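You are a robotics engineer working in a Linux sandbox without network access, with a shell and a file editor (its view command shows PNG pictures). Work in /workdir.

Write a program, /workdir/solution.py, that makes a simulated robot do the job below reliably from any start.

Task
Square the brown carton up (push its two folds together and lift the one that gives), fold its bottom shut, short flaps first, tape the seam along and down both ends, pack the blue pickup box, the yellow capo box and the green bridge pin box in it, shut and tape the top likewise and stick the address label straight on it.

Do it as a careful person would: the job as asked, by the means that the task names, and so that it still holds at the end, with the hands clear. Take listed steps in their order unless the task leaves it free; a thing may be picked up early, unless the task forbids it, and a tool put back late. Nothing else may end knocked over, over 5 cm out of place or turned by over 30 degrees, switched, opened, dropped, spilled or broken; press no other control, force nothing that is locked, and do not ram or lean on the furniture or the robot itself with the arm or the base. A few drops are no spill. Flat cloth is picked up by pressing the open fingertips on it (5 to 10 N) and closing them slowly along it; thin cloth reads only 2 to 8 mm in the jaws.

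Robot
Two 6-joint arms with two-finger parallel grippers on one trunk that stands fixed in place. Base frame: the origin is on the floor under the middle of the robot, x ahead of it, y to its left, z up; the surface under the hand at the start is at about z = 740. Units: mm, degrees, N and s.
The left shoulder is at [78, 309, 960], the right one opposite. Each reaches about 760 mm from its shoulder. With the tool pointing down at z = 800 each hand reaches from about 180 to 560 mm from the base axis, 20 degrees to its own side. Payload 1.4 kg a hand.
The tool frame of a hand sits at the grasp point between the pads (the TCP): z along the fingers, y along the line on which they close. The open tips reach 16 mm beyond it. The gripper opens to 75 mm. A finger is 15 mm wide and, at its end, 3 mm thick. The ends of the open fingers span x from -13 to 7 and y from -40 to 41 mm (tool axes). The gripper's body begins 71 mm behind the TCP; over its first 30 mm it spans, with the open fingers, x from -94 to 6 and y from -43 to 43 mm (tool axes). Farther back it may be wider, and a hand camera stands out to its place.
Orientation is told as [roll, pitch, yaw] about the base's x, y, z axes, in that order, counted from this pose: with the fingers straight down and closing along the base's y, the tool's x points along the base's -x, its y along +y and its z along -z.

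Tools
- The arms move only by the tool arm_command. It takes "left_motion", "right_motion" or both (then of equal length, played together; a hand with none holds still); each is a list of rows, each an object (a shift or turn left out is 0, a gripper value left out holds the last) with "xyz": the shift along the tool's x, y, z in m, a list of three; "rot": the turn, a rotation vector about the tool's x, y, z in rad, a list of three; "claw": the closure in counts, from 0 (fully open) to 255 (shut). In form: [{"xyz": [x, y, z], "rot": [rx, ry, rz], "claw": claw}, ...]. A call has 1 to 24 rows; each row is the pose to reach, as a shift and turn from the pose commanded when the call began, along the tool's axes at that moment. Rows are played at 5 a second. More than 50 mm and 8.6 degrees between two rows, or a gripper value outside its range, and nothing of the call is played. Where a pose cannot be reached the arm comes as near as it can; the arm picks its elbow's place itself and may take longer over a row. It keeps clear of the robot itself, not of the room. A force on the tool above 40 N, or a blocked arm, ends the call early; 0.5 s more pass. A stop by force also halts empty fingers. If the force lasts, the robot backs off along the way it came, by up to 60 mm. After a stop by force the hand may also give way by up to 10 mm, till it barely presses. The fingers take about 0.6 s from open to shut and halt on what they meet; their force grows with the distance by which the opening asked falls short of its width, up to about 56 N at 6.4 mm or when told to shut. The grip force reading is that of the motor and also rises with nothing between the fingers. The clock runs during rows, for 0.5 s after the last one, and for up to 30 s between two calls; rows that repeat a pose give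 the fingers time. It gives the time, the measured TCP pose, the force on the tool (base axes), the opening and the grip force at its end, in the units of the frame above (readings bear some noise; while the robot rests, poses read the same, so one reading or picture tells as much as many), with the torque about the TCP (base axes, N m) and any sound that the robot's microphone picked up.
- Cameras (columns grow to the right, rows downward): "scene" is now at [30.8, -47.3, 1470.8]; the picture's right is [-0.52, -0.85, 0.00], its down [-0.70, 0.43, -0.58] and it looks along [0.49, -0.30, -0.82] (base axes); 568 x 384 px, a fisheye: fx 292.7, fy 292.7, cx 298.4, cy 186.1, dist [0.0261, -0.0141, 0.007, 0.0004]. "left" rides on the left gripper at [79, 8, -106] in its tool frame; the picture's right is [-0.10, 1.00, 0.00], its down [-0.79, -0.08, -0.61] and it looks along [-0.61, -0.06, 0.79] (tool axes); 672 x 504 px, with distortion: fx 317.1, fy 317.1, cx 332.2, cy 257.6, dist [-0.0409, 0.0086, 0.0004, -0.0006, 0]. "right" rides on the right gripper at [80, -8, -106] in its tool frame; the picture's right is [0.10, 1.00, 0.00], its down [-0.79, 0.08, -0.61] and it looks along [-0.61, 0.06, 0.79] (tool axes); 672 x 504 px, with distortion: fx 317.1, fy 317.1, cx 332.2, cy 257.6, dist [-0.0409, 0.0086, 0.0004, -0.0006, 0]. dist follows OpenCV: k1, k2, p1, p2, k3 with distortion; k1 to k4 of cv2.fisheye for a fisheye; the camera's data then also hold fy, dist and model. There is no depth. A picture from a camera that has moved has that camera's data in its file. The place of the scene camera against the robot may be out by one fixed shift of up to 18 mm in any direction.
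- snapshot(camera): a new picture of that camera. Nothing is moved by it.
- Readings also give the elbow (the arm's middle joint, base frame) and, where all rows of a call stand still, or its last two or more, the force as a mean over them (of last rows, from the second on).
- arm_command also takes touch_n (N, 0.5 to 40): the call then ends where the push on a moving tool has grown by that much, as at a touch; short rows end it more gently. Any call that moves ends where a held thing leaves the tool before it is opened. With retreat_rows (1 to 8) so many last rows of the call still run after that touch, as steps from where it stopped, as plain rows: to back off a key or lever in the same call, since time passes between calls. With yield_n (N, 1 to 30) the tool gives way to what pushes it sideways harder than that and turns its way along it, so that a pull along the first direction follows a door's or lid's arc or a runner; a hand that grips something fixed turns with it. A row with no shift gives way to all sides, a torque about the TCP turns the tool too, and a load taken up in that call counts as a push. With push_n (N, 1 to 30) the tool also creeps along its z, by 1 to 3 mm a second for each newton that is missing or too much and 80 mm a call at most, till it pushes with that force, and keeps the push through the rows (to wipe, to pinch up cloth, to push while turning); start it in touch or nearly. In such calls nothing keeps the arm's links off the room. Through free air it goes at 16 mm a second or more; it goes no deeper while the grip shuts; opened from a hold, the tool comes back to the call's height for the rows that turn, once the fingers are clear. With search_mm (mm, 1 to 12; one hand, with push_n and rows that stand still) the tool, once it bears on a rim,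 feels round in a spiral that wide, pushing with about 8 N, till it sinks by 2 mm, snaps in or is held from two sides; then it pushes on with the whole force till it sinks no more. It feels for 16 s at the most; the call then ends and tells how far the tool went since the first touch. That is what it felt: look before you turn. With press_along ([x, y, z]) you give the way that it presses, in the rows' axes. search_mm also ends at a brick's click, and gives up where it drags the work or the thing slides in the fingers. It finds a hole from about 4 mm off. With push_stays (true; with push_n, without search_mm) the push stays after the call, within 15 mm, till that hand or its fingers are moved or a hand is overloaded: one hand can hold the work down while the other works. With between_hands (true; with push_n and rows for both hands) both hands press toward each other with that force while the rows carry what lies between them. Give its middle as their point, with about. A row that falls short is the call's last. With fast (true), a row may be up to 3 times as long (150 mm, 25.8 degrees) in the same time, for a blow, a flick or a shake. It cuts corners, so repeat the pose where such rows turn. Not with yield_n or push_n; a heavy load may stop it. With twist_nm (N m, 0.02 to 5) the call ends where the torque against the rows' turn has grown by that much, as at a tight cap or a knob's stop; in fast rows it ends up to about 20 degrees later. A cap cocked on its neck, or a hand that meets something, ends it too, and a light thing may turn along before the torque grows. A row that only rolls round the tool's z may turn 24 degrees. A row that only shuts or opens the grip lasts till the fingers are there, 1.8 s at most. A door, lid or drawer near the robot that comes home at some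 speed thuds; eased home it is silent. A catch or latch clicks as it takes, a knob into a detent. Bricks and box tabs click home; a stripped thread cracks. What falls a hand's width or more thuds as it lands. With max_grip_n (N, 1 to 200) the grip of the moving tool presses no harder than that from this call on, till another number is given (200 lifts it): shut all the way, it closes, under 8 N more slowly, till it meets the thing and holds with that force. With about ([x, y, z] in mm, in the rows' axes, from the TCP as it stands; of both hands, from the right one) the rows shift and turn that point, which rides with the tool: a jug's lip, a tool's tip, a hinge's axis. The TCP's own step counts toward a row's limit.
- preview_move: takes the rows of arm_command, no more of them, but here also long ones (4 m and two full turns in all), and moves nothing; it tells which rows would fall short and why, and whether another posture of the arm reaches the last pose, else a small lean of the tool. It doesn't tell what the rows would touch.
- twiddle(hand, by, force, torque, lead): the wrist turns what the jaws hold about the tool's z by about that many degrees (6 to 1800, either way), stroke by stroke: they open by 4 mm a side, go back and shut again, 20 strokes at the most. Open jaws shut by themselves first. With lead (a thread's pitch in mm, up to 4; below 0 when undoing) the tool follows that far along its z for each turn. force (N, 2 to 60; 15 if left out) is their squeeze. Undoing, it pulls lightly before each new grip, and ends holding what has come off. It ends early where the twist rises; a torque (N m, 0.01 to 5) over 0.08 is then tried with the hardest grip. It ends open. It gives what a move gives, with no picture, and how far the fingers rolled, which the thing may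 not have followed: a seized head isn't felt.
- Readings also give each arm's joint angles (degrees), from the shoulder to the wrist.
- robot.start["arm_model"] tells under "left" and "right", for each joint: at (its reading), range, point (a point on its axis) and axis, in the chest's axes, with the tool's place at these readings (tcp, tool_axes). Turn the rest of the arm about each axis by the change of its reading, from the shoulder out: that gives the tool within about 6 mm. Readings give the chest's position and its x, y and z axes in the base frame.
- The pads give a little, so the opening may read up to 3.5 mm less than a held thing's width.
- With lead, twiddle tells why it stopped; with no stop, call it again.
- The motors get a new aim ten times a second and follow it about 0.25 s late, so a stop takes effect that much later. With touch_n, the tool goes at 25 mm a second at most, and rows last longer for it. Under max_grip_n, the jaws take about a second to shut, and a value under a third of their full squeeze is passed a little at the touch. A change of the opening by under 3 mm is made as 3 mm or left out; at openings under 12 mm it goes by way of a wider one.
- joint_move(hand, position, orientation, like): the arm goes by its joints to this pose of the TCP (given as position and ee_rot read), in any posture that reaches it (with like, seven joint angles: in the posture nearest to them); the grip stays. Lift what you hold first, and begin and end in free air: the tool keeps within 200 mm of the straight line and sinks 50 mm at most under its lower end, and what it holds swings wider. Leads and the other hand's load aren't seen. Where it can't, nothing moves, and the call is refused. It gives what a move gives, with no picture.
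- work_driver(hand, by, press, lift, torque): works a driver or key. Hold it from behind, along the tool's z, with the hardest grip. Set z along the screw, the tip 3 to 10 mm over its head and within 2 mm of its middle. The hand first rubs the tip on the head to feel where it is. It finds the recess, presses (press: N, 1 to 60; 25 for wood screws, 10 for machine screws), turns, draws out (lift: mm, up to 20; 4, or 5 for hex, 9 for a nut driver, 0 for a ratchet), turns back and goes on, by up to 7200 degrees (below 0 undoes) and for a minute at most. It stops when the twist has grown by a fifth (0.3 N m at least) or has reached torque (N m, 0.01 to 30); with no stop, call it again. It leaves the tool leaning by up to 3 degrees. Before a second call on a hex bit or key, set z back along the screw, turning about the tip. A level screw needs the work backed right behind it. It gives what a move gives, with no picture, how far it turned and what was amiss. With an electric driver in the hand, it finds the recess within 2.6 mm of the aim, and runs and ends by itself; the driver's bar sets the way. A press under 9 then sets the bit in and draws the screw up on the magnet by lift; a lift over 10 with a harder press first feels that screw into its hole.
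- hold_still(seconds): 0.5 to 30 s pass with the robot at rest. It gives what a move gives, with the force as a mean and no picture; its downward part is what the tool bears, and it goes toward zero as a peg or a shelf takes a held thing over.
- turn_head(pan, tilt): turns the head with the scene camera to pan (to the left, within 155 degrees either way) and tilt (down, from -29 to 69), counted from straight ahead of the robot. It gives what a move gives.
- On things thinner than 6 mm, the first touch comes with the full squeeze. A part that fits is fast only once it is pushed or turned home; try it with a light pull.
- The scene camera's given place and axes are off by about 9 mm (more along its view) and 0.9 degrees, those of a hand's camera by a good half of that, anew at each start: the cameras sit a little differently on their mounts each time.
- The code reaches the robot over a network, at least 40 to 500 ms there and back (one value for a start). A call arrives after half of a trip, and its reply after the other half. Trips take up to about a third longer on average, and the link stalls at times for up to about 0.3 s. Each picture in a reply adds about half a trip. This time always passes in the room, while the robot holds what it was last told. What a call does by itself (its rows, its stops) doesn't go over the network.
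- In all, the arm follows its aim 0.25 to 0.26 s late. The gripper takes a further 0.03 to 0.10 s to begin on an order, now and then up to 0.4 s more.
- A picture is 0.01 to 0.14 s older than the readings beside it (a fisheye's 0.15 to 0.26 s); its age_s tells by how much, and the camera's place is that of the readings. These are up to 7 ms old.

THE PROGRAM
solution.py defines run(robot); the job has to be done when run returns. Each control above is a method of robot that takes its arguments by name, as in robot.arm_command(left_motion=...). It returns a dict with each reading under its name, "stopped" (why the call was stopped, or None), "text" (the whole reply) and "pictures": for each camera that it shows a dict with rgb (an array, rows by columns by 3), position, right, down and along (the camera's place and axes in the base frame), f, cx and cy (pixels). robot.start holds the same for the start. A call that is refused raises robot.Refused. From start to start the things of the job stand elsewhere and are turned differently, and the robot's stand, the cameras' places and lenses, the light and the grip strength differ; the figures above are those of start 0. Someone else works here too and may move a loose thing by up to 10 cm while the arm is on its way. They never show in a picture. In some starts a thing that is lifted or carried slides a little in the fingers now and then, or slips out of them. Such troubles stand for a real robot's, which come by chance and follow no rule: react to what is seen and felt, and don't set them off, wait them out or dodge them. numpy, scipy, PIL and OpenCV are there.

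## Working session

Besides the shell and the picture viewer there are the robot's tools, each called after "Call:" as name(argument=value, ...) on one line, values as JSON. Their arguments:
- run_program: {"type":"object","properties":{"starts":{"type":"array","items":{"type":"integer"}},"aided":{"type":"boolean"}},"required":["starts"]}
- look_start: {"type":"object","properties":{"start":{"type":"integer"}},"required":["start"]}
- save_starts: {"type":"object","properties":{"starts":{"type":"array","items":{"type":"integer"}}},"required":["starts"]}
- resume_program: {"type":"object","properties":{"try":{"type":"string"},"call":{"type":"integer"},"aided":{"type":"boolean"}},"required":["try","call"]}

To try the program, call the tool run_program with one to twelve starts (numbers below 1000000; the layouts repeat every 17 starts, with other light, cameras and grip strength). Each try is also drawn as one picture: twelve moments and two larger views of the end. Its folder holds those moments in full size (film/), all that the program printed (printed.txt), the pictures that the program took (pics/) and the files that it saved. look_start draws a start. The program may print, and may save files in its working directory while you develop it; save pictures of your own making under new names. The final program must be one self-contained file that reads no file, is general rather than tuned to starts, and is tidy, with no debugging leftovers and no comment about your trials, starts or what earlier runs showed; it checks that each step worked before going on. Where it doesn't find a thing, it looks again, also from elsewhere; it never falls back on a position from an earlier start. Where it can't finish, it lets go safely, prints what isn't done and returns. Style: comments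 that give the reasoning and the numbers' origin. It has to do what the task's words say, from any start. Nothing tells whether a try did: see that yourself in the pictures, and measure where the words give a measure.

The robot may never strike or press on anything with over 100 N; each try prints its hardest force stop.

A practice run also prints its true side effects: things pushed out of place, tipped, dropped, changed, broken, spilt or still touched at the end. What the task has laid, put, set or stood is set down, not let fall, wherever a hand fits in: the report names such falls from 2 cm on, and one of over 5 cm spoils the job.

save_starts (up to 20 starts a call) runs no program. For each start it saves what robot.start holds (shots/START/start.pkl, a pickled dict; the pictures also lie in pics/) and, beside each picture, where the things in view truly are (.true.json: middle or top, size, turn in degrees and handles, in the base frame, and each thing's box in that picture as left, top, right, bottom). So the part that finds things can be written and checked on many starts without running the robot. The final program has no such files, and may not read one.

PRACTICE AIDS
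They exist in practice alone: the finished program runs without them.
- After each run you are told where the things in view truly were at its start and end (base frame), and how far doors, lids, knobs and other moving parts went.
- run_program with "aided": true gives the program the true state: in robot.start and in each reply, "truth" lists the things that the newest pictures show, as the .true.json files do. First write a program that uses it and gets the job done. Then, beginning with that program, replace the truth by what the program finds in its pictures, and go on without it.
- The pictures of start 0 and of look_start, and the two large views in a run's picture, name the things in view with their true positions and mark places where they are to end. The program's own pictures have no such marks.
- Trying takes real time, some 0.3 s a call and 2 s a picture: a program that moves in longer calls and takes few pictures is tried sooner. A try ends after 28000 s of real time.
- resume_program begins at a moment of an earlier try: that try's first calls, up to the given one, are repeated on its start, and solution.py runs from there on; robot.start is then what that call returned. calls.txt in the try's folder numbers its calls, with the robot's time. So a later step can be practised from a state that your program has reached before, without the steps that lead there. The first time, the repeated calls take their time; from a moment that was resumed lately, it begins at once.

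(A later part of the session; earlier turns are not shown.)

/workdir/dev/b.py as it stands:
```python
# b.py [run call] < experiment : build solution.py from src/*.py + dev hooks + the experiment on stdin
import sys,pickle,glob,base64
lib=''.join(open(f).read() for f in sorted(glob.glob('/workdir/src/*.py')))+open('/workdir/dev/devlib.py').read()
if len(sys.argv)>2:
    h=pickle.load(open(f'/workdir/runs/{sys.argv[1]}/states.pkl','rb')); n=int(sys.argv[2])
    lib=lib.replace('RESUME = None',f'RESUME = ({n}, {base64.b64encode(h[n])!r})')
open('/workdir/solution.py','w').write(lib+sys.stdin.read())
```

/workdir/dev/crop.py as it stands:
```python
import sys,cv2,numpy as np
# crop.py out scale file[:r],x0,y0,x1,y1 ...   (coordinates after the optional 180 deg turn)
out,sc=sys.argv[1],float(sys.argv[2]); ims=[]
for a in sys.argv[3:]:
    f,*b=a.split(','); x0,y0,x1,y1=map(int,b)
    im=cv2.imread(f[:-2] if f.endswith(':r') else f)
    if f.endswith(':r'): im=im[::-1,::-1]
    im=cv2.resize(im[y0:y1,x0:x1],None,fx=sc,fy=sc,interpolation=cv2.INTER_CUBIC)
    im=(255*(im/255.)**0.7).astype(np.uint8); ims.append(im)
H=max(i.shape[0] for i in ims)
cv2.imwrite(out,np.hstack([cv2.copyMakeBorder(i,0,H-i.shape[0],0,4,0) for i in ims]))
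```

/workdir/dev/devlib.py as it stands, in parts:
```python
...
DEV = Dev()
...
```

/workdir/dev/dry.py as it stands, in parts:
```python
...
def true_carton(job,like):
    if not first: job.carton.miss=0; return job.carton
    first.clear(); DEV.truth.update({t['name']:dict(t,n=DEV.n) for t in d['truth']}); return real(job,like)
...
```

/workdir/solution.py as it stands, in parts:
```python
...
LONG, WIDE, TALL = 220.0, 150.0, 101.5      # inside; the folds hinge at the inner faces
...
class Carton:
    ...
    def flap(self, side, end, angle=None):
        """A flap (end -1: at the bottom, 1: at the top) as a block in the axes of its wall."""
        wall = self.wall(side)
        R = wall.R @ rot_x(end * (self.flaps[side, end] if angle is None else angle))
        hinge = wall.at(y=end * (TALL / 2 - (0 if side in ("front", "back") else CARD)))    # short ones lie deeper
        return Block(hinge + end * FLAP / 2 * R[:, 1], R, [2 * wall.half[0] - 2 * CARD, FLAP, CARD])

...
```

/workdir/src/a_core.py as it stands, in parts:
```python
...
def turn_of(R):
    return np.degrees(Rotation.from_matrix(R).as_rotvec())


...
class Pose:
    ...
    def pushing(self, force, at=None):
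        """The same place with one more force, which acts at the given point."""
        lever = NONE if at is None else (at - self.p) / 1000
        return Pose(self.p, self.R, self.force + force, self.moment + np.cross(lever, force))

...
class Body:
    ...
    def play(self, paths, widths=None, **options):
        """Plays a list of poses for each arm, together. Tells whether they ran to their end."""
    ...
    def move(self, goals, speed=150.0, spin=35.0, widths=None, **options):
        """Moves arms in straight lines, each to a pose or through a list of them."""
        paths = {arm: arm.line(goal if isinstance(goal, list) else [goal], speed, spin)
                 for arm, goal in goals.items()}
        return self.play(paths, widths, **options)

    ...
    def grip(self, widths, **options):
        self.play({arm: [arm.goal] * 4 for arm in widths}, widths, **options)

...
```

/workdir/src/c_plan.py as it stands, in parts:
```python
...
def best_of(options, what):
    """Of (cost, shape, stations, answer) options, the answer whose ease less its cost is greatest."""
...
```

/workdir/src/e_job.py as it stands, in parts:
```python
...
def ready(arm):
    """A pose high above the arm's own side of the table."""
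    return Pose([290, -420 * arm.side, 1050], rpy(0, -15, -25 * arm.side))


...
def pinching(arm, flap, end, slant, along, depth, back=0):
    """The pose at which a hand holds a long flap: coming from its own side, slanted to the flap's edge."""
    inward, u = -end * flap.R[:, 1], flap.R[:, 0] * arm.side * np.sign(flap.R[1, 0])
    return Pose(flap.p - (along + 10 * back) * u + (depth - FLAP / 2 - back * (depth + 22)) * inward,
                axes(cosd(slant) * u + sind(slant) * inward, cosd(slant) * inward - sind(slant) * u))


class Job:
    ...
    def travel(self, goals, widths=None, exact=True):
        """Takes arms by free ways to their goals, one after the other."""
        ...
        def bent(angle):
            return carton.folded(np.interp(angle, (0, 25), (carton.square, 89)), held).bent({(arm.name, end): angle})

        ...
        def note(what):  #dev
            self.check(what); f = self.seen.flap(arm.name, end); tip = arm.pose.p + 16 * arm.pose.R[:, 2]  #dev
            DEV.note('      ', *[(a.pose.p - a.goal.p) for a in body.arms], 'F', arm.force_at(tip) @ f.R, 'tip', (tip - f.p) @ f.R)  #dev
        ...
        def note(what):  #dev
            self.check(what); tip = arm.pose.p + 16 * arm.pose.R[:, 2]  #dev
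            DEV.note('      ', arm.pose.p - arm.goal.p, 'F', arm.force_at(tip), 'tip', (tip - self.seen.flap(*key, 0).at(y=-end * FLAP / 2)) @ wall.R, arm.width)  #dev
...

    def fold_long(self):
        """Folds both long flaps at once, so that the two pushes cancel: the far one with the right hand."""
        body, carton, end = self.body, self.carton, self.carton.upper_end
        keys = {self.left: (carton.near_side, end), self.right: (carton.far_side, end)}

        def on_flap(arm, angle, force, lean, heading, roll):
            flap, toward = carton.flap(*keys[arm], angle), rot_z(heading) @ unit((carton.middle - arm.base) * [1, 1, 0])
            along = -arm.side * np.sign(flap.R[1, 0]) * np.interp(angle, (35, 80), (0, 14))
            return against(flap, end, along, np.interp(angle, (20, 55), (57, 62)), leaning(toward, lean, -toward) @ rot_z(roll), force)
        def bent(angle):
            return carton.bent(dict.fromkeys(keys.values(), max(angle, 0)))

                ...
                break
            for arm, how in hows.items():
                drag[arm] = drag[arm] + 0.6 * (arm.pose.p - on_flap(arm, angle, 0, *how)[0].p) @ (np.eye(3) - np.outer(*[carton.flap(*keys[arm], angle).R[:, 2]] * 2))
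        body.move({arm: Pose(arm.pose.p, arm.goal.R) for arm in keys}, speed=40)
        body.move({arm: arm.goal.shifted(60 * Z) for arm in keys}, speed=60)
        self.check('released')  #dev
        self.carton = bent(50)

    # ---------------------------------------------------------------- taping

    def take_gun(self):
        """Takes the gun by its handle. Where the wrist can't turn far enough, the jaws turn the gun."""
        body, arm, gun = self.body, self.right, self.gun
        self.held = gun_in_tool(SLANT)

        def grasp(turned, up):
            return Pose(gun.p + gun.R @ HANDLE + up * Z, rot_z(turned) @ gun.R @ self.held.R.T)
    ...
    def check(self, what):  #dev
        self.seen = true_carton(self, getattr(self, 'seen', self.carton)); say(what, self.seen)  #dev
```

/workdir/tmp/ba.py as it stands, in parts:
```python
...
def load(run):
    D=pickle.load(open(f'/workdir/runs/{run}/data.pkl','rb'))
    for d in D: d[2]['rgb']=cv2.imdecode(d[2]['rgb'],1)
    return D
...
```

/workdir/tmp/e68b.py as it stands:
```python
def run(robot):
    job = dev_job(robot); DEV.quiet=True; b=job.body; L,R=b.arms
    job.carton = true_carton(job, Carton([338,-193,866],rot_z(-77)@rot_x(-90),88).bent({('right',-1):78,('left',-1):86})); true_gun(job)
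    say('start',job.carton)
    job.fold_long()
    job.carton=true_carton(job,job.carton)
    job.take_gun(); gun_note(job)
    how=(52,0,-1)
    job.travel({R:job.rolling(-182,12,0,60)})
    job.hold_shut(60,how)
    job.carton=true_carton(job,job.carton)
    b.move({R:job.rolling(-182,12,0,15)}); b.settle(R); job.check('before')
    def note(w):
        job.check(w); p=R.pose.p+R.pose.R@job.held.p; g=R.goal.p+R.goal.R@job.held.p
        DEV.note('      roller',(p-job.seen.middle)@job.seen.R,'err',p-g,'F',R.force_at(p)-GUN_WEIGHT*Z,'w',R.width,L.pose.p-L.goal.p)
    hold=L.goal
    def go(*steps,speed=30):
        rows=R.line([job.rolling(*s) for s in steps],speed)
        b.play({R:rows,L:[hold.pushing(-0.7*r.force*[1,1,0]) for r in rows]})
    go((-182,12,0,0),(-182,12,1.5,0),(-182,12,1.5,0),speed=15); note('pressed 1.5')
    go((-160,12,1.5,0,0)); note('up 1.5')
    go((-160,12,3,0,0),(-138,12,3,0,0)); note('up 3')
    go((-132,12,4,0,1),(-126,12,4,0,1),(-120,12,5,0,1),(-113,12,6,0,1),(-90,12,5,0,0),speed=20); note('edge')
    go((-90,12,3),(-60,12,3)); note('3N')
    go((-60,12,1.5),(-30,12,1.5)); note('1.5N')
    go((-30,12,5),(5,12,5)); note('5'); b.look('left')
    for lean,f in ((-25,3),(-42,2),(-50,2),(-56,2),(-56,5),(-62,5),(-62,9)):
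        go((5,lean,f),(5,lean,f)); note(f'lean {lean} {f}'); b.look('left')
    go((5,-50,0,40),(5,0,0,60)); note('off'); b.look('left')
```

```bash
cd /workdir; cat src/b_view.py; ls runs/070_start11 | head -50
```

```text
# ----------------------------------------------------------------- cameras

def finger_points(width, side):
    """Corners of one finger in the tool frame: a wedge from its thin end to its root."""
    return np.array([[x, side * (width / 2 + y), z]
                     for z, xs, ys in ((TIP, (-8, 7), (0, 3)), (-62, (-80, 7), (0, 33)))
                     for x in xs for y in ys])


PALM = np.array(list(itertools.product((-94, 10), (-48, 48), (-95, -62))), float)


class View:
    """A picture with the true place of its camera."""

    def __init__(self, picture, body, camera):
        self.rgb, self.name, self.body = picture["rgb"], camera, body
        self.K = np.array([[picture["f"], 0, picture["cx"]], [0, picture["fy"], picture["cy"]], [0, 0, 1]])
        self.dist, self.fisheye = np.array(picture["dist"], float), picture["model"] == "fisheye"
        u, _, v = np.linalg.svd(np.column_stack([picture["right"], picture["down"], picture["along"]]))
        self.given = Pose(picture["position"], u @ v)
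        self.arm = {"left": body.left, "right": body.right}.get(camera)
        if self.arm:
            self.q, self.width = self.arm.q, self.arm.width
            if self.arm.camera is None:
                tool = self.arm.chain(self.q)[2]
                self.arm.camera = (tool.R.T @ (self.given.p - tool.p), tool.R.T @ self.given.R)
        self.place()

    def place(self, play=np.zeros(6)):
        """Works out the camera's pose from the calibration; play is this picture's own error."""
        if self.arm:
            carrier, (p, R) = self.arm.pose_at(self.q + play), self.arm.camera
        else:
            carrier, (p, R) = Pose(self.given.p + 3 * play[:3], self.given.R @ turn(play[3:] / 4)), self.body.head
        self.p, self.R = carrier.p + carrier.R @ p, carrier.R @ R

    def rays(self, pixels):
        """Unit directions of pixels, in the camera's axes."""
        undistort = cv2.fisheye.undistortPoints if self.fisheye else cv2.undistortPoints
        flat = undistort(np.array(pixels, float).reshape(-1, 1, 2), self.K, self.dist)[:, 0]
        rays = np.column_stack([flat, np.ones(len(flat))])
        return rays / np.linalg.norm(rays, axis=1, keepdims=True)

    def lens(self, v):
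        """Pixels of points given in the camera's axes."""
        k = self.dist
        if self.fisheye:
            r = np.hypot(v[..., 0], v[..., 1]) + 1e-9
            a = np.arctan2(r, v[..., 2])
            s = a * (1 + k[0] * a ** 2 + k[1] * a ** 4 + k[2] * a ** 6 + k[3] * a ** 8) / r
            x, y = v[..., 0] * s, v[..., 1] * s
        else:
            depth = np.maximum(v[..., 2], 0.3 * np.linalg.norm(v, axis=-1))
            a, b = v[..., 0] / depth, v[..., 1] / depth
            r = a * a + b * b
            s = 1 + k[0] * r + k[1] * r ** 2 + k[4] * r ** 3
            x = a * s + 2 * k[2] * a * b + k[3] * (r + 2 * a * a)
            y = b * s + k[2] * (r + 2 * b * b) + 2 * k[3] * a * b
        return np.stack([self.K[0, 0] * x + self.K[0, 2], self.K[1, 1] * y + self.K[1, 2]], -1)

    def pixels(self, points):
        return self.lens((points - self.p) @ self.R)

    def clear(self):
        """Mask of the pixels that the camera's own hand leaves free."""
        mask = np.full(self.rgb.shape[:2], 255, np.uint8)
        if self.arm:
            p, R = self.arm.camera
            for part in (PALM, finger_points(self.width, 1), finger_points(self.width, -1)):
                hull = cv2.convexHull(self.lens((part - p) @ R).astype(np.int32))
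                cv2.fillConvexPoly(mask, hull, 0)
            mask = cv2.erode(mask, np.ones((21, 21), np.uint8))
        return mask


# ------------------------------------------------------------- calibration
# The hands are up to 6 degrees and 2 cm from where they are read. Nearly all of that is fixed for
# a start: a zero error in each joint, a shift of each arm, and the seats of the cameras. These are
# the values that make the same spots of the room agree in pictures from many postures.

def common_spots(views):
    """Spots seen in three or more pictures: each sighting's picture, spot and ray."""
    sift, found = cv2.SIFT_create(2500, contrastThreshold=0.015, enable_precise_upscale=True), []
    for view in views:
        keys, marks = sift.detectAndCompute(cv2.cvtColor(view.rgb, cv2.COLOR_RGB2GRAY), view.clear())
        pixels = np.round([key.pt for key in keys], 2)
        found.append((pixels, view.rays(pixels), np.sqrt(marks / marks.sum(1, keepdims=True))))
    parent = {}

    def root(a):
        while parent.setdefault(a, a) != a:
            a = parent[a]
        return a

    for i, j in itertools.combinations(range(len(views)), 2):
        (pix_a, ray_a, mark_a), (pix_b, ray_b, mark_b) = found[i], found[j]
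        if not (views[i].arm or views[j].arm):
            continue
        alike = mark_a @ mark_b.T
        a, b = np.arange(len(alike)), alike.argmax(1)
        best, mutual = alike[a, b], alike.argmax(0)[b] == a
        alike[a, b] = 0
        normal = np.cross(ray_a @ views[i].R.T, views[j].p - views[i].p)
        miss = abs((normal * (ray_b[b] @ views[j].R.T)).sum(1)) / np.linalg.norm(normal, axis=1)
        # Lowe's ratio of 0.8, and rays that meet within what the uncalibrated arms allow.
        keep = mutual & (1 - best < 0.64 * (1 - alike.max(1))) & (miss < 0.25)
        a, b = a[keep], b[keep]
        if len(a) < 15:
            continue
        agree = cv2.findEssentialMat(ray_a[a, :2] / ray_a[a, 2:], ray_b[b, :2] / ray_b[b, 2:], np.eye(3),
                                     cv2.RANSAC, 0.995, 1.2 / 317, maxIters=300)[1]
        if agree is not None and agree.sum() >= 15:
            for m, n in zip(a[agree[:, 0] > 0], b[agree[:, 0] > 0]):
                parent[root((i, *pix_a[m]))] = root((j, *pix_b[n]))
    groups = {}
    for sighting in parent:
        groups.setdefault(root(sighting), []).append(sighting)
    groups = [g for g in groups.values() if len({s[0] for s in g}) == len(g) >= 3]
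    if len(groups) < 100:
        raise Trouble("the cameras see too little to calibrate the arms")
    picture = np.array([s[0] for g in groups for s in g])
    spot = np.array([k for k, g in enumerate(groups) for _ in g])
    rays = np.array([views[s[0]].rays(s[1:])[0] for g in groups for s in g])
    return picture, spot, rays


def calibrate(body, views):
    """Bundle adjustment of the arms' and cameras' errors. Returns the spots and their miss in pixels."""
    picture, spot, rays = common_spots(views)
    n, m = len(views), spot.max() + 1
    seats = [arm.camera for arm in body.arms]
    # Expected sizes: joint zeros, arm shift, camera seat (mm, degrees); scene camera; play per picture.
    spread = np.r_[[.4, .4, .4, 3, 3, 3, 10, 10, 10, 3, 3, 3, .35, .35, .35] * 2,
                   [9, 9, 9, .6, .6, .6], [.1, .1, .1, .2, .2, .2] * n]

    def cameras(x):
        for arm, (p, R), e in zip(body.arms, seats, x[:30].reshape(2, 15)):
            arm.offset, arm.shift, arm.camera = e[:6], e[6:9], (p + e[9:12], R @ turn(e[12:]))
        body.head = (x[30:33], turn(x[33:36]))
        for view, play in zip(views, x[36:].reshape(n, 6)):
            view.place(play)
        return np.array([view.p for view in views]), np.array([view.R for view in views])

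    def total(index, size, values):
        out = np.zeros((size,) + values.shape[1:])
        np.add.at(out, index, values)
        return out

    x = np.zeros(len(spread))
    P, R = cameras(x)
    across = np.stack([np.cross(rays, Y), np.cross(rays, np.cross(rays, Y))], 1)
    across *= 317 / np.linalg.norm(across, axis=2, keepdims=True)       # a miss then counts in pixels
    way = np.einsum("nij,nj->ni", R[picture], rays)
    guess = P[picture] + way * np.clip((TABLE + 40 - P[picture, 2]) / np.minimum(way[:, 2], -.1), 100, 900)[:, None]
    off_ray = 1.01 * np.eye(3) - way[:, :, None] * way[:, None]
    spots = np.linalg.solve(total(spot, m, off_ray), total(spot, m, off_ray @ guess[..., None]))[..., 0]
    for scale in (30, 20, 10, 5, 3, 2, 1, 1, .7, .7, .7, .7):           # ever less is forgiven
        chain = np.zeros((n, 6, len(x)))
        for k in range(42):     # the pictures' own errors don't interact, so six trials serve them all
            step = np.zeros(len(x))
            step[k if k < 36 else slice(k, None, 6)] = 1e-2
            P2, R2 = cameras(x + step)
            rate = np.hstack([P2 - P, np.radians(turn_of(R2 @ R.transpose(0, 2, 1)))]) / 1e-2
            chain[np.arange(n), :, k if k < 36 else k + 6 * np.arange(n)] = rate
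        chain = chain.reshape(6 * n, -1)
        v = spots[spot] - P[picture]
        far = np.linalg.norm(v, axis=1)[:, None, None]
        world = across @ R[picture].transpose(0, 2, 1)
        miss = world @ v[..., None] / far
        by_spot = (world - miss * v[:, None] / far) / far
        by_camera = np.concatenate([-by_spot, by_spot @ cross_matrix(v)], 2)
        weight = 2 / (scale ** 2 + (miss ** 2).sum(1, keepdims=True))
        spot_t, camera_t = (weight * by_spot).transpose(0, 2, 1), (weight * by_camera).transpose(0, 2, 1)
        inverse = np.linalg.inv(total(spot, m, spot_t @ by_spot) + 1e-5 * np.eye(3))
        pull = total(spot, m, spot_t @ miss)
        link = np.zeros((n, 6, m, 3))
        link[picture, :, spot] = camera_t @ by_spot
        linked = np.einsum("cpi,pij->cpj", link.reshape(6 * n, m, 3), inverse).reshape(6 * n, -1)
        link = link.reshape(6 * n, -1)
        normal = -linked @ link.T           # the spots are eliminated (Schur complement)
        for i, block in enumerate(total(picture, n, camera_t @ by_camera)):
            normal[6 * i:6 * i + 6, 6 * i:6 * i + 6] += block
        slope = total(picture, n, camera_t @ miss).ravel() - linked @ pull.ravel()
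        step = -np.linalg.solve(chain.T @ normal @ chain + np.diag(spread ** -2), chain.T @ slope + x / spread ** 2)
        x = x + step
        spots = spots - (inverse @ (pull + (link.T @ chain @ step).reshape(m, 3, 1)))[..., 0]
        P, R = cameras(x)
    DEV.note('calib', x[:36].round(2).tolist(), 'play', x[36:].reshape(n, 6).std(0).round(2), m, np.bincount(picture))  #dev
    return spots, np.median(np.linalg.norm(miss, axis=1))


def aimed(eye, target, roll, arm):
    """The pose at which a hand camera at the eye has the target just clear of the fingertips."""
    R = axes(np.subtract(target, eye), -Z) @ rot_z(roll) @ rot_y(20)
    return Pose(eye - R @ [80, -8 * arm.side, -106], R)


# Eye, target and roll of the pictures for the calibration: all at least 20 cm above the table, toward
# the printed things on it, with the wrists turned every way.
SURVEY = {
    "left": [((230, 330, 1090), (560, 200, 740), 45), ((200, 200, 1000), (600, 60, 760), -10),
             ((250, 250, 1130), (560, 0, 760), -60), ((300, 200, 1060), (520, -150, 760), -20),
             ((300, 100, 1080), (440, 100, 740), -35), ((230, 30, 1080), (560, 20, 740), 25),
             ((260, 100, 1110), (540, -120, 760), 40), ((200, 30, 1020), (620, -120, 780), 75),
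             ((220, 120, 980), (640, -100, 800), 10)],
    "right": [((230, -480, 1080), (560, -400, 740), -45), ((200, -330, 1000), (600, -220, 780), 10),
              ((240, -380, 1100), (560, -180, 760), 55), ((300, -280, 1060), (520, 60, 760), 20),
              ((290, -100, 1080), (460, 60, 740), 35), ((220, -80, 1060), (560, -140, 760), -25),
              ((260, -180, 1110), (540, 20, 760), -40), ((200, -100, 1020), (620, -60, 780), -75),
              ((220, -200, 980), (640, -80, 800), -10)]}
calls.txt
film
film.png
log.txt
p162.pkl
p173.pkl
p175.pkl
p177.pkl
p179.pkl
p181.pkl
p183.pkl
p185.pkl
p187.pkl
p190.pkl
p191.pkl
p201.pkl
pics
printed.txt
solution.py
states.pkl
v162s.jpg
v173s.jpg
v175s.jpg
v177s.jpg
v179s.jpg
v181s.jpg
v183s.jpg
v185s.jpg
v187s.jpg
v190s.jpg
v191s.jpg
v201s.jpg
```

```bash
cd /workdir
python - <<'E'
import re
s=open('src/e_job.py').read()
a=s.index('    def fold_long(self):'); b=s.index('    # ---------------------------------------------------------------- taping')
new='''    def fold_long(self, side):
        """Takes a long flap by its left corner and rolls it down, so that it stays half shut.

        Its crease yields at 0.5 N m, which would tip the carton over. Pressed down with 10 N, 5 cm
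        inside the wall, the carton stands firm, and the table takes all of the load.
        """
        body, arm, carton, end = self.body, self.left, self.carton, self.carton.upper_end
        key, wall, first = (side, end), carton.wall(side), carton.flaps[side, end]

        def grasp(angle, force, back, slant):
            pose = pinching(arm, carton.flap(*key, angle), end, slant, LONG / 2 - 14 + 42 * back, 12)
            return pose.pushing(-force * Z, pose.p + (52 - (pose.p - wall.p) @ wall.R[:, 2]) * wall.R[:, 2])

        shape, around = self.shape(arm, 30), self.around(without=[key])
        slant = best_of([(abs(slant - 22) / 50, shape,
                          [(grasp(*step, slant), around) for step in ((first, 0, 1), (first, 0, 0), (35, 10, 0), (55, 10, 0), (40, 0, 1))],
                          slant) for slant in (22, 15, 8, 30)], "hold a long flap")
        self.travel({arm: grasp(first, 0, 1, slant)}, {arm: 34})
        body.move({arm: grasp(first, 0, 0, slant)}, speed=50)
        body.grip({arm: 0})
        self.check(f'gripped {arm.width}')  #dev
        for angles in ((5, 10, 15, 20), (25, 30, 35, 40), (45, 50, 55, 60), (65, 70, 70), (75, 80, 80), (85, 85, 85)):
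            body.play({arm: [grasp(a, min(10, 1 + a / 3), 0, slant) for a in angles]})
            self.check(f'roll {angles[-1]} {arm.width}'); DEV.note('       ', arm.pose.p - arm.goal.p, turn_of(arm.pose.R @ arm.goal.R.T))  #dev
        body.play({arm: [grasp(a, (a - 42) / 4, 0, slant) for a in range(77, 41, -5)]})
        body.grip({arm: 30})
        body.move({arm: grasp(42, 0, 1, slant)}, speed=60)
        self.check('released')  #dev
        self.carton = carton.bent({key: 42})

'''
open('src/e_job.py','w').write(s[:a]+new+s[b:])
e=open('tmp/e68b.py').read()
e=e.replace("    job.fold_long()\n","    job.fold_long('back'); job.carton=true_carton(job,job.carton); job.fold_long('front')\n")
e=e.replace("    job.take_gun()","    if min(job.carton.flaps[s,-1] for s in ('front','back'))<33: return\n    job.travel({L:ready(L)})\n    job.take_gun()")
open('tmp/e71.py','w').write(e)
E
python dev/dry.py 066_start11 161 < tmp/e71.py
```

```text
choose hold a long flap 1.0 0.86  
route left 0.0 30 [13. -5.] 
choose hold a long flap 1.0 0.86  
route left 0.0 7 [-4. -2.] 
route left 0.0 17 [-3. 13.] 
dry turned 18
route right 0.0 31 [ 2. 13.] 
  room [('right', 4)]
  room [('right', 4)]
  room [('right', 4)]
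  room [('right', 4)]
  room [('right', 4)]
  room [('right', 4)]
route right 0.0 31 [13 13] 
route left 0.0 20 [13 13] 
dry ok 84.8 s
```

Call:
resume_program(try="066_start11", call=161, aided=true)

```text
start 11: the program crashed; ended at 282 s after 25 calls; force stops 0; side effects: order carton back bottom is still touched; picture: runs/071_start11/film.png
truly, at the start (base frame, mm): brown carton middle [386.0, -157.0, 742.0], turned -86.0 degrees; blue pickup box middle [261.0, 81.0, 758.0], turned 111.0 degrees; brown carton inside top [342.0, -160.0, 818.0], turned -86.0 degrees; yellow capo box middle [411.0, 72.0, 754.0], turned 136.0 degrees; green bridge pin box middle [453.0, 190.0, 753.0], turned 128.0 degrees; address label middle [584.0, 97.0, 815.0], turned -85.0 degrees; knurled brass nut middle [256.0, 400.0, 756.0], turned -90.0 degrees; chrome dome knob middle [310.0, 410.0, 749.0], turned -90.0 degrees; knurled brass nut middle [256.0, 350.0, 756.0], turned -90.0 degrees; new potentiometer middle [363.0, 417.0, 758.0], turned -90.0 degrees; chrome dome knob middle [310.0, 350.0, 749.0], turned -90.0 degrees; nut rail middle [256.0, 350.0, 747.0], turned -90.0 degrees; brown carton left bottom flap middle [299.0, -128.0, 748.0], turned to 0.0 degrees (shut 90.0, open 0.0); brown carton front bottom flap middle [298.0, -163.0, 742.0], turned to 0.0 degrees (shut 90.0, open 0.0); new potentiometer middle [363.0, 349.0, 758.0], turned -90.0 degrees; knurled brass nut middle [256.0, 300.0, 756.0], turned -90.0 degrees
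truly, at the end (base frame, mm): brown carton middle [468.0, -186.0, 760.0], turned -98.0 degrees; blue pickup box middle [261.0, 81.0, 758.0], turned 111.0 degrees; brown carton inside top [436.0, -182.0, 843.0], turned -98.0 degrees; yellow capo box middle [411.0, 72.0, 754.0], turned 136.0 degrees; green bridge pin box middle [453.0, 190.0, 753.0], turned 128.0 degrees; address label middle [584.0, 97.0, 815.0], turned -85.0 degrees; brown carton back bottom flap middle [406.0, -185.0, 932.0], turned to -9.2 degrees (shut 90.0, open 0.0); brown carton left bottom flap middle [447.0, -112.0, 842.0], turned to 95.0 degrees (shut 90.0, open 0.0); brown carton left wall middle [496.0, -81.0, 837.0], turned to 87.5 degrees (shut 90.0, open 0.0); brown carton back wall middle [491.0, -197.0, 912.0], turned to 92.5 degrees (shut 90.0, open 0.0); brown carton right bottom flap middle [426.0, -258.0, 843.0], turned to 94.9 degrees (shut 90.0, open 0.0); brown carton left top flap middle [579.0, -92.0, 823.0], turned to -1.3 degrees (shut 90.0, open 0.0); brown carton front bottom flap middle [381.0, -173.0, 762.0], turned to -19.2 degrees (shut 90.0, open 0.0); brown carton back top flap middle [578.0, -210.0, 897.0], turned to 1.1 degrees (shut 90.0, open 0.0); brown carton right wall middle [463.0, -302.0, 835.0], turned to 87.5 degrees (shut 90.0, open 0.0); label feeder middle [610.0, 99.0, 777.0], turned -85.0 degrees
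truly, parts that move: brown carton left bottom flap turns from 90 (shut) to 0 (open) degrees: 0 at the start, 0 to 96.6 on the way, 95 at the end; brown carton front bottom flap turns from 90 (shut) to 0 (open) degrees: 0 at the start, -50.6 to 0 on the way, -19.2 at the end; brown carton left wall turns from 90 (shut) to 0 (open) degrees: 87.4 at the start, 87.4 to 91.9 on the way, 87.5 at the end; brown carton back bottom flap turns from 90 (shut) to 0 (open) degrees: -5.8 at the start, -41.8 to 53.1 on the way, -9.2 at the end; brown carton back wall turns from 90 (shut) to 0 (open) degrees: 92.6 at the start, 91 to 92.6 on the way, 92.5 at the end; brown carton right bottom flap turns from 90 (shut) to 0 (open) degrees: 96.3 at the start, 94.9 to 96.3 on the way, 94.9 at the end; brown carton left top flap turns from 90 (shut) to 0 (open) degrees: 1.1 at the start, -1.5 to 1.4 on the way, -1.3 at the end; brown carton front top flap turns from 90 (shut) to 0 (open) degrees: 1 at the start, -3 to 5.6 on the way, 2.3 at the end
Traceback (most recent call last):
  File "solution.py", line 1400, in run
    job.fold_long('back'); job.carton=true_carton(job,job.carton); job.fold_long('front')
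                                                                   ~~~~~~~~~~~~~^^^^^^^^^
  File "solution.py", line 1202, in fold_long
    slant = best_of([(abs(slant - 22) / 50, shape,
  File "solution.py", line 651, in best_of
    raise Trouble(f"no way to {what}")
<run_path>.Trouble: no way to hold a long flap
```

```bash
cd /workdir; cut -c1-220 runs/071_start11/log.txt; cd runs/071_start11; ls v*; python ../../dev/crop.py /workdir/tmp/o.png 2 $(for f in $(ls v*s.jpg | sed -n '2,7p'); do echo $f,180,40,440,280; done)
```

```text
    162 start mid [ 424.8 -199.9  866.2] u [ 22. -97.  -0.] v [   0.    0. -100.] sq 87 low 0.6 RB96 BB-6 LB97 
choose hold a long flap 1.0 0.86  
route left 0.0 30 [13. -5.] 
    169 gripped 2.4 mid [ 436.3 -203.5  866.5] u [ 24. -97.  -0.] v [  -0.    0. -100.] sq 89 low 1.0 RB96 BB-5 LB96 
    171 roll 20 2.8 mid [ 455.5 -189.   866.5] u [ 31. -95.  -0.] v [   0.    0. -100.] sq 89 low 0.8 FB-9 RB96 BB14 LB96 
        [18.  17.4 -2.3] [-1.   5.2  5. ]
    173 roll 40 2.8 mid [ 473.7 -183.3  875.3] u [ 37. -93.   5.] v [   7.   -2. -100.] sq 88 low 0.4 FB-51 FT-3 RB96 BB27 LB96 
        [27.1 24.7  6.2] [-4.9  8.8  8.3]
174 STOP stopped in row 4 (left hand): the arm was blocked (hand on the other arm); the commanded pose is now the measured one ["left joints allow a turn about the tool's z of: [60.0, -170.0]"]
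    175 roll 60 2.8 mid [ 500.9 -186.   897.8] u [ 36. -92.  14.] v [ 33.  -2. -94.] sq 88 low 0.9 FB-24 RB96 BB39 LB96 
        [0. 0. 0.] [0. 0. 0.]
176 STOP stopped in row 6 (left hand): the arm was blocked (hand on the other arm); the commanded pose is now the measured one ["left joints allow a turn about the tool's z of: [40.0, -180.0]"]
    177 roll 70 2.8 mid [ 500.9 -187.1  898.4] u [ 32. -94.  13.] v [ 41.   2. -91.] sq 91 low 0.8 FB-26 RB96 BB51 LB96 
        [0. 0. 0.] [0. 0. 0.]
178 STOP stopped in row 6 (left hand): the arm was blocked (hand on the other arm); the commanded pose is now the measured one ["left joints allow a turn about the tool's z of: [30.0, -190.0]"]
    179 roll 80 2.8 mid [ 492.  -190.5  898.9] u [ 28. -95.  13.] v [ 55.   5. -83.] sq 92 low 0.6 FB-26 FT2 RB96 BB53 LB96 
        [0. 0. 0.] [0. 0. 0.]
180 STOP stopped in row 6 (left hand): the arm was blocked (hand on the other arm); the commanded pose is now the measured one ["left joints allow a turn about the tool's z of: [30.0, -200.0]"]
    181 roll 85 2.8 mid [ 519.  -180.   878.4] u [ 24. -97.   9.] v [ 85.  17. -51.] sq 88 low 0.8 FB-26 FT2 RB95 BB31 LB96 
        [0. 0. 0.] [0. 0. 0.]
    185 released mid [ 479.6 -191.4  835.8] u [-15. -99.  -1.] v [ 98. -14. -16.] sq 88 low 0.1 FB-19 FT2 RB95 BB-9 LB95 
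choose hold a long flap -8.64 -8.92  station 1/5  room -23 q [  38.   81.  116. -111.   38.  -97.] gap -55.5 block 0 [600.   0. 540.] ball [-80. -48. -62.   0.]
v162s.jpg
v169s.jpg
v171s.jpg
v173s.jpg
v175s.jpg
v177s.jpg
v179s.jpg
v181s.jpg
v185s.jpg
v186s.jpg
```

View /workdir/tmp/o.png

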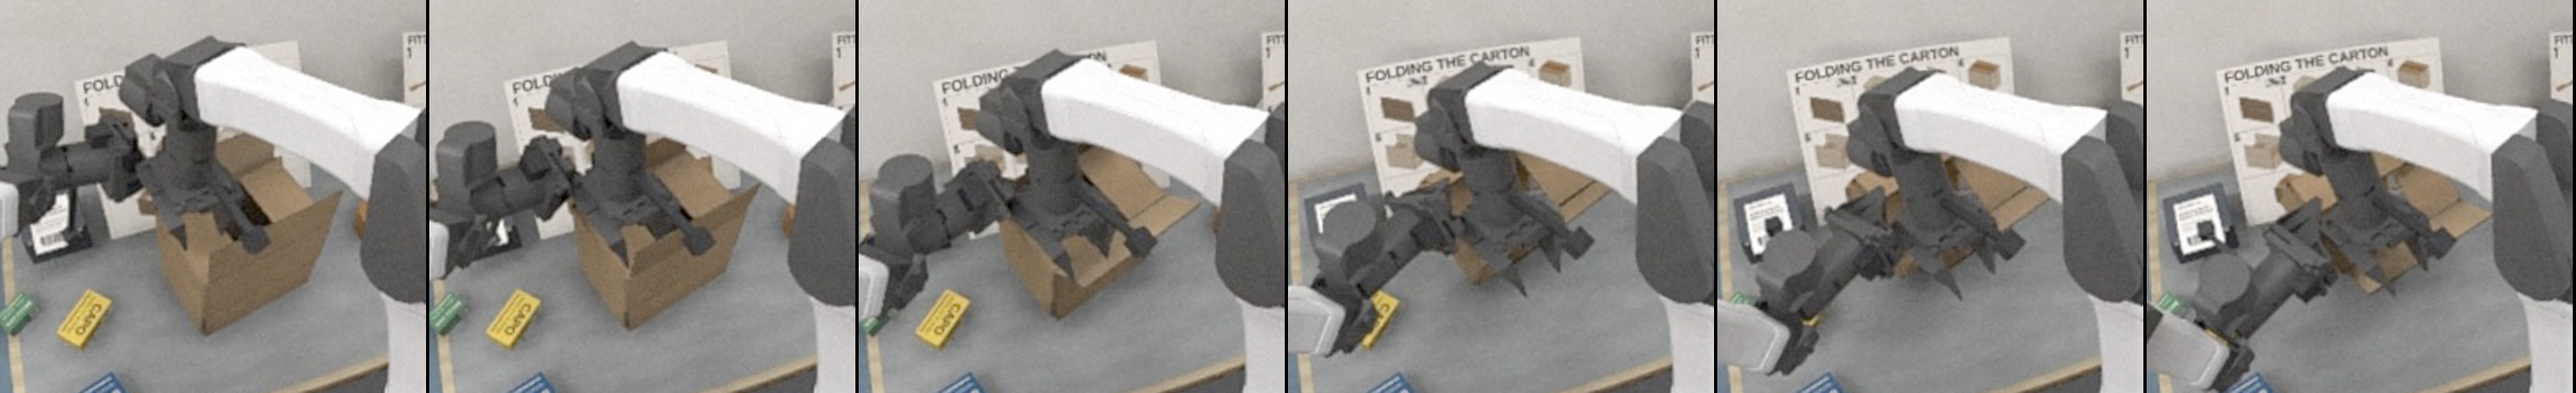

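```bash
cd /workdir; sed -i "s/    job.fold_long('back')/    job.travel({R:ready(R)},exact=False); job.fold_long('back')/" tmp/e71.py; python dev/dry.py 066_start11 161 < tmp/e71.py | tail -1
```

```text
dry ok 85.0 s
```

Call:
resume_program(try="066_start11", call=161, aided=true)

```text
start 11: the program ran to its end; ended at 431 s after 135 calls; force stops 0; side effects: order gun is still touched; picture: runs/072_start11/film.png
truly, at the start (base frame, mm): brown carton middle [386.0, -157.0, 742.0], turned -86.0 degrees; blue pickup box middle [261.0, 81.0, 758.0], turned 111.0 degrees; brown carton inside top [342.0, -160.0, 818.0], turned -86.0 degrees; yellow capo box middle [411.0, 72.0, 754.0], turned 136.0 degrees; green bridge pin box middle [453.0, 190.0, 753.0], turned 128.0 degrees; address label middle [584.0, 97.0, 815.0], turned -85.0 degrees; knurled brass nut middle [256.0, 400.0, 756.0], turned -90.0 degrees; chrome dome knob middle [310.0, 410.0, 749.0], turned -90.0 degrees; knurled brass nut middle [256.0, 350.0, 756.0], turned -90.0 degrees; new potentiometer middle [363.0, 417.0, 758.0], turned -90.0 degrees; chrome dome knob middle [310.0, 350.0, 749.0], turned -90.0 degrees; nut rail middle [256.0, 350.0, 747.0], turned -90.0 degrees; brown carton left bottom flap middle [299.0, -128.0, 748.0], turned to 0.0 degrees (shut 90.0, open 0.0); brown carton front bottom flap middle [298.0, -163.0, 742.0], turned to 0.0 degrees (shut 90.0, open 0.0); new potentiometer middle [363.0, 349.0, 758.0], turned -90.0 degrees; knurled brass nut middle [256.0, 300.0, 756.0], turned -90.0 degrees
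truly, at the end (base frame, mm): brown carton middle [306.0, -94.0, 866.0], turned -77.0 degrees; blue pickup box middle [261.0, 81.0, 758.0], turned 111.0 degrees; brown carton inside top [381.0, -77.0, 911.0], turned -77.0 degrees; yellow capo box middle [411.0, 87.0, 754.0], turned 142.0 degrees; green bridge pin box middle [453.0, 190.0, 753.0], turned 128.0 degrees; brown carton back bottom flap middle [434.0, -71.0, 947.0], turned to 39.1 degrees (shut 90.0, open 0.0); red tape gun middle [428.0, -245.0, 1117.0], turned -56.0 degrees; brown carton right bottom flap middle [400.0, -151.0, 909.0], turned to 95.6 degrees (shut 90.0, open 0.0); brown carton front bottom flap middle [332.0, -88.0, 945.0], turned to 43.8 degrees (shut 90.0, open 0.0); brown carton back wall middle [457.0, -66.0, 866.0], turned to 92.6 degrees (shut 90.0, open 0.0); brown carton left bottom flap middle [364.0, -8.0, 909.0], turned to 96.0 degrees (shut 90.0, open 0.0); brown carton right wall middle [407.0, -189.0, 866.0], turned to 87.4 degrees (shut 90.0, open 0.0); brown carton left wall middle [357.0, 29.0, 866.0], turned to 87.4 degrees (shut 90.0, open 0.0); brown carton back top flap middle [458.0, -66.0, 778.0], turned to -0.4 degrees (shut 90.0, open 0.0); brown carton right top flap middle [407.0, -189.0, 782.0], turned to -0.0 degrees (shut 90.0, open 0.0); brown carton front top flap middle [307.0, -94.0, 778.0], turned to 1.0 degrees (shut 90.0, open 0.0)
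truly, parts that move: brown carton left bottom flap turns from 90 (shut) to 0 (open) degrees: 0 at the start, 0 to 96.6 on the way, 96 at the end; brown carton front bottom flap turns from 90 (shut) to 0 (open) degrees: 0 at the start, -1.3 to 83.8 on the way, 43.8 at the end; brown carton left wall turns from 90 (shut) to 0 (open) degrees: 87.4 at the start, 87.4 to 89.9 on the way, 87.4 at the end; brown carton back bottom flap turns from 90 (shut) to 0 (open) degrees: -5.8 at the start, -5.8 to 80.9 on the way, 39.1 at the end; brown carton back wall turns from 90 (shut) to 0 (open) degrees: 92.6 at the start, 90.3 to 92.6 on the way, 92.6 at the end; brown carton right bottom flap turns from 90 (shut) to 0 (open) degrees: 96.3 at the start, 95.6 to 96.3 on the way, 95.6 at the end; brown carton left top flap turns from 90 (shut) to 0 (open) degrees: 1.1 at the start, 1 to 1.1 on the way, 1 at the end; brown carton front top flap turns from 90 (shut) to 0 (open) degrees: 1 at the start, -0.4 to 2.2 on the way, 1 at the end
```

```bash
cd /workdir; cut -c1-200 runs/072_start11/log.txt
```

```text
    162 start mid [ 424.8 -199.9  866.2] u [ 22. -97.  -0.] v [   0.    0. -100.] sq 87 low 0.6 RB96 BB-6 LB97 
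route right 0.0 11 [13 13] 
choose hold a long flap 1.0 0.86  
route left 0.0 30 [13 13] 
    169 gripped 2.4 mid [ 429.5 -199.7  867.8] u [ 23. -97.   0.] v [  -2.   -1. -100.] sq 87 low 0.7 RB96 BB-4 LB97 
    171 roll 20 2.4 mid [ 430.4 -200.2  866.2] u [ 23. -97.  -0.] v [   0.    0. -100.] sq 87 low 0.4 RB96 BB20 BT2 LB96 
        [ 0.8 -1.3 -2.2] [ 0.1  0.5 -0.2]
172 STOP stopped in row 4 (left hand): the arm was blocked; the commanded pose is now the measured one ["left joints allow a turn about the tool's z of: [70.0, -160.0]"]
    173 roll 40 2.4 mid [ 434.3 -204.9  874.1] u [ 21. -98.   3.] v [   7.   -2. -100.] sq 87 low 0.6 RB96 BB38 LB96 
        [0. 0. 0.] [0. 0. 0.]
174 STOP stopped in row 6 (left hand): the arm was blocked; the commanded pose is now the measured one ["left joints allow a turn about the tool's z of: [50.0, -180.0]"]
    175 roll 60 2.4 mid [ 438.  -200.3  874.7] u [ 24. -97.   3.] v [   7.   -1. -100.] sq 89 low 0.7 RB96 BB58 LB96 
        [0. 0. 0.] [0. 0. 0.]
176 STOP stopped in row 5 (left hand): the arm was blocked; the commanded pose is now the measured one ["left joints allow a turn about the tool's z of: [40.0, -180.0]"]
    177 roll 70 2.4 mid [ 440.5 -197.9  874.2] u [ 25. -97.   3.] v [   8.   -1. -100.] sq 90 low 0.6 RB96 BB68 LB96 
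        [0. 0. 0.] [0. 0. 0.]
178 STOP stopped in row 5 (left hand): the arm was blocked; the commanded pose is now the measured one ["left joints allow a turn about the tool's z of: [30.0, -190.0]"]
    179 roll 80 2.4 mid [ 443.6 -195.8  874.4] u [ 25. -97.   2.] v [   8.   -0. -100.] sq 90 low 0.7 RB96 BB77 LB96 
        [0. 0. 0.] [0. 0. 0.]
180 STOP stopped in row 5 (left hand): the arm was blocked; the commanded pose is now the measured one ["left joints allow a turn about the tool's z of: [30.0, -200.0]"]
    181 roll 85 2.4 mid [ 442.1 -194.3  875.7] u [ 25. -97.   3.] v [   9.   -1. -100.] sq 90 low 0.8 RB96 BB81 LB96 
        [0. 0. 0.] [0. 0. 0.]
    185 released mid [ 437.2 -192.3  866.1] u [ 30. -95.  -0.] v [  -0.    0. -100.] sq 88 low 0.5 RB96 BB45 LB96 
choose hold a long flap 1.0 0.86  
route left 0.0 7 [13 13] 
    195 gripped 2.4 mid [ 441.8 -190.9  866.2] u [ 30. -95.  -0.] v [  -0.    0. -100.] sq 87 low 0.6 RB96 BB45 LB96 
    197 roll 20 2.4 mid [ 440.7 -189.9  866.6] u [ 30. -95.   0.] v [   0.   -0. -100.] sq 88 low 0.6 FB19 RB96 BB45 LB96 
        [-1.4 -0.1 -1.1] [-0.1 -0.1 -0.2]
    199 roll 40 2.4 mid [ 441.1 -189.6  866.5] u [ 31. -95.   0.] v [   0.   -0. -100.] sq 87 low 0.5 FB39 RB96 BB45 LB96 
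        [-1.6  0.6 -1.3] [ 0.  -0.5  0.2]
    201 roll 60 2.4 mid [ 441.  -189.7  866.2] u [ 31. -95.   0.] v [   0.    0. -100.] sq 88 low 0.5 FB59 RB96 BB45 LB96 
        [-1.2  0.6 -0.8] [ 0.2 -0.9  0.2]
    203 roll 70 2.4 mid [ 441.1 -189.5  866.5] u [ 31. -95.   0.] v [   0.   -0. -100.] sq 87 low 0.5 FB69 RB96 BB45 LB96 
        [-1.8  0.9 -0.9] [ 0.2 -0.8  0.4]
    205 roll 80 2.4 mid [ 441.5 -188.6  866.3] u [ 32. -95.   0.] v [   0.   -0. -100.] sq 87 low 0.5 FB79 FT2 RB96 BB45 LB96 
        [-2.   1.9 -1. ] [ 0.2 -0.6  0.8]
    207 roll 85 2.4 mid [ 441.7 -188.   866.4] u [ 32. -95.   0.] v [   0.   -0. -100.] sq 87 low 0.4 FB84 FT2 RB96 BB45 LB96 
        [-2.3  2.1 -0.9] [ 0.3 -0.9  1. ]
    211 released mid [ 442.6 -189.1  866.2] u [ 31. -95.  -0.] v [  -0.    0. -100.] sq 88 low 0.5 FB41 RB96 BB45 LB96 
route left 0.0 17 [13 13] 
dry turned 18
route right 0.0 20 [13 13] 
    226  gun true-model (gun axes): centre [ 0.8  0.6 -2.9] handle [ 0.1  1.2 -1.9] tilt 0 1 w 22.0 51.7
route right 0.0 29 [13 13] 
route left 0.0 20 [13 13] 
    240 shut 38 mid [ 433.1 -197.2  866.1] u [ 36. -93.  -0.] v [   0.    0. -100.] sq 87 low 0.4 FB44 RB96 BB45 LB96 
       [-1.1 -2.9  7.7] [ 0.7 -0.5 -0.6] 75.2
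    242 shut 25 mid [ 420.6 -200.5  866.2] u [ 41. -91.  -0.] v [   0.    0. -100.] sq 87 low 0.5 FB44 FT2 RB96 BB56 LB96 
       [-11.4  10.8 -16.2] [-0.   0.2 -4.7] 62.0
    244 shut 13 mid [ 419.8 -203.1  866.2] u [ 41. -91.   0.] v [  -0.   -0. -100.] sq 87 low 0.5 FB44 RB96 BB55 LB96 
       [-8.3 11.  -6. ] [  0.2  -0.9 -10.6] 47.2
245 STOP stopped in row 2 (left hand): the arm was blocked; the commanded pose is now the measured one ["left joints allow a turn about the tool's z of: [100.0, -140.0]"]
    246 shut 3 mid [ 431.7 -205.9  866.2] u [ 35. -94.  -0.] v [   0.    0. -100.] sq 87 low 0.7 FB44 RB96 BB44 LB96 
       [0. 0. 0.] [ 0.4 -1.  -4.2] 31.2
247 STOP stopped in row 4 (left hand): the held thing left the tool; the commanded pose is now the measured one ["left joints allow a turn about the tool's z of: [100.0, -140.0]"]
    248 shut 0 mid [ 426.3 -207.2  866.2] u [ 34. -94.  -0.] v [  -0.    0. -100.] sq 87 low 0.6 FB44 RB96 BB39 LB96 
       [0. 0. 0.] [ 0.6 -1.3 -4.4] 27.2
    256 before mid [ 426.3 -207.1  866.2] u [ 34. -94.  -0.] v [  -0.    0. -100.] sq 87 low 0.6 FB44 RB96 BB39 LB96 
    258 pressed 1.5 mid [ 421.9 -195.   866.2] u [ 35. -94.  -0.] v [  -0.    0. -100.] sq 87 low 0.6 FB44 RB96 BB39 LB96 
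      roller [127.2   1.8  -4.1] err [-6.2  9.7 -4.6] F [ 0.2  0.4 -0. ] w 22.0 [-3.8  3.3 12.8]
    260 up 1.5 mid [ 420.4 -191.1  866.2] u [ 35. -94.  -0.] v [   0.    0. -100.] sq 87 low 0.6 FB44 RB96 BB39 LB96 
      roller [127.7 -19.3  -6.6] err [-9.2 12.5 -5.4] F [-1.3 -0.1  1.8] w 22.0 [-3.8  3.3 12.8]
    262 up 3 mid [ 414.4 -175.3  866.2] u [ 35. -94.  -0.] v [  -0.    0. -100.] sq 87 low 0.5 FB44 RB96 BB39 LB96 
      roller [127.5 -36.6 -10. ] err [-18.2  27.4 -10.3] F [-1.6 -0.2  2.3] w 22.0 [-2.3  0.4 17.8]
    264 edge mid [ 405.5 -152.9  866.2] u [ 35. -94.  -0.] v [   0.    0. -100.] sq 87 low 0.6 FB44 RB96 BB39 LB96 
      roller [129.  -19.4 -43.2] err [-46.5   3.1 -45. ] F [ 0.  -0.1  1.5] w 22.0 [-6.   2.8 12.9]
    266 3N mid [ 401.5 -142.3  866.2] u [ 34. -94.  -0.] v [   0.    0. -100.] sq 87 low 0.7 FB44 RB96 BB39 LB96 
      roller [126.6 -33.1 -28.7] err [-29.1  -7.5 -31.3] F [-1.7  0.5  3. ] w 22.0 [-6.   2.8 12.9]
    268 1.5N mid [ 395.2 -121.5  866.2] u [ 33. -94.   0.] v [  -0.   -0. -100.] sq 87 low 0.7 FB44 RB96 BB39 LB96 
      roller [127.  -43.4 -20.9] err [-18.3 -12.7 -21. ] F [-1.5  1.2  2.3] w 22.0 [-6.   2.8 13. ]
    270 5 mid [386.7 -95.7 866.2] u [ 29. -96.  -0.] v [  -0.    0. -100.] sq 87 low 0.5 FB44 RB96 BB39 LB96 
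      roller [127.6 -18.4 -40.2] err [-39.1 -27.  -46.2] F [-1.4  1.7  1.2] w 22.0 [-6.1  2.8 13.1]
    273 lean -25 3 mid [380.  -79.9 866.2] u [ 21. -98.   0.] v [   0.   -0. -100.] sq 87 low 0.7 FB44 RB96 BB39 LB96 
      roller [134.1 -47.2   7.9] err [ -8.9  -6.8 -17.2] F [ 1.2 -0.4 -0. ] w 22.0 [-6.1  2.9 13.2]
    276 lean -42 2 mid [380.  -79.9 866.2] u [ 21. -98.   0.] v [   0.   -0. -100.] sq 87 low 0.7 FB44 RB96 BB39 LB96 
      roller [135.1 -56.   21.4] err [ 4.5 -5.  -8.4] F [-0.2 -1.8 -1.5] w 22.0 [-6.2  3.  13.3]
    279 lean -50 2 mid [380.  -79.9 866.2] u [ 21. -98.   0.] v [   0.   -0. -100.] sq 87 low 0.7 FB44 RB96 BB39 LB96 
      roller [132.7 -61.2  22.2] err [ 4.9 -2.4 -3.2] F [-0.2 -2.4 -2.4] w 22.0 [-6.2  3.  13.3]
    282 lean -56 2 mid [380.  -79.9 866.2] u [ 21. -98.   0.] v [   0.   -0. -100.] sq 87 low 0.7 FB44 RB96 BB39 LB96 
      roller [132.  -61.6  24.6] err [ 7.  -1.2 -2.8] F [-0.8 -2.9 -3. ] w 22.0 [-6.2  3.  13.4]
    285 lean -56 5 mid [380.  -79.8 866.2] u [ 21. -98.  -0.] v [   0.    0. -100.] sq 87 low 0.7 FB44 RB96 BB39 LB96 
      roller [138.4 -50.4  25.5] err [  9.1  -7.4 -14.1] F [-0.3 -1.9 -4. ] w 22.0 [-6.3  3.2 13.4]
    288 lean -62 5 mid [380.  -79.8 866.2] u [ 21. -98.  -0.] v [   0.    0. -100.] sq 87 low 0.7 FB44 RB96 BB39 LB96 
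      roller [137.9 -45.2  27.4] err [ 10.8  -6.5 -19.3] F [-0.8 -3.6 -2.7] w 22.0 [-6.3  3.2 13.4]
    291 lean -62 9 mid [380.  -79.8 866.2] u [ 21. -98.  -0.] v [   0.    0. -100.] sq 87 low 0.7 FB44 RB96 BB39 LB96 
      roller [147.  -29.4  30.3] err [ 15.6 -14.8 -35.2] F [-0.5 -2.  -4.5] w 22.0 [-6.3  3.2 13.5]
    295 off mid [381.9 -79.9 866.2] u [ 22. -97.   0.] v [   0.   -0. -100.] sq 87 low 0.6 FB44 RB96 BB39 LB96 
      roller [ 130.5 -115.9    2.8] err [-10.6  -3.7  -8.4] F [-4.  -1.4  5.6] w 22.0 [-6.4  3.3 13.7]
```

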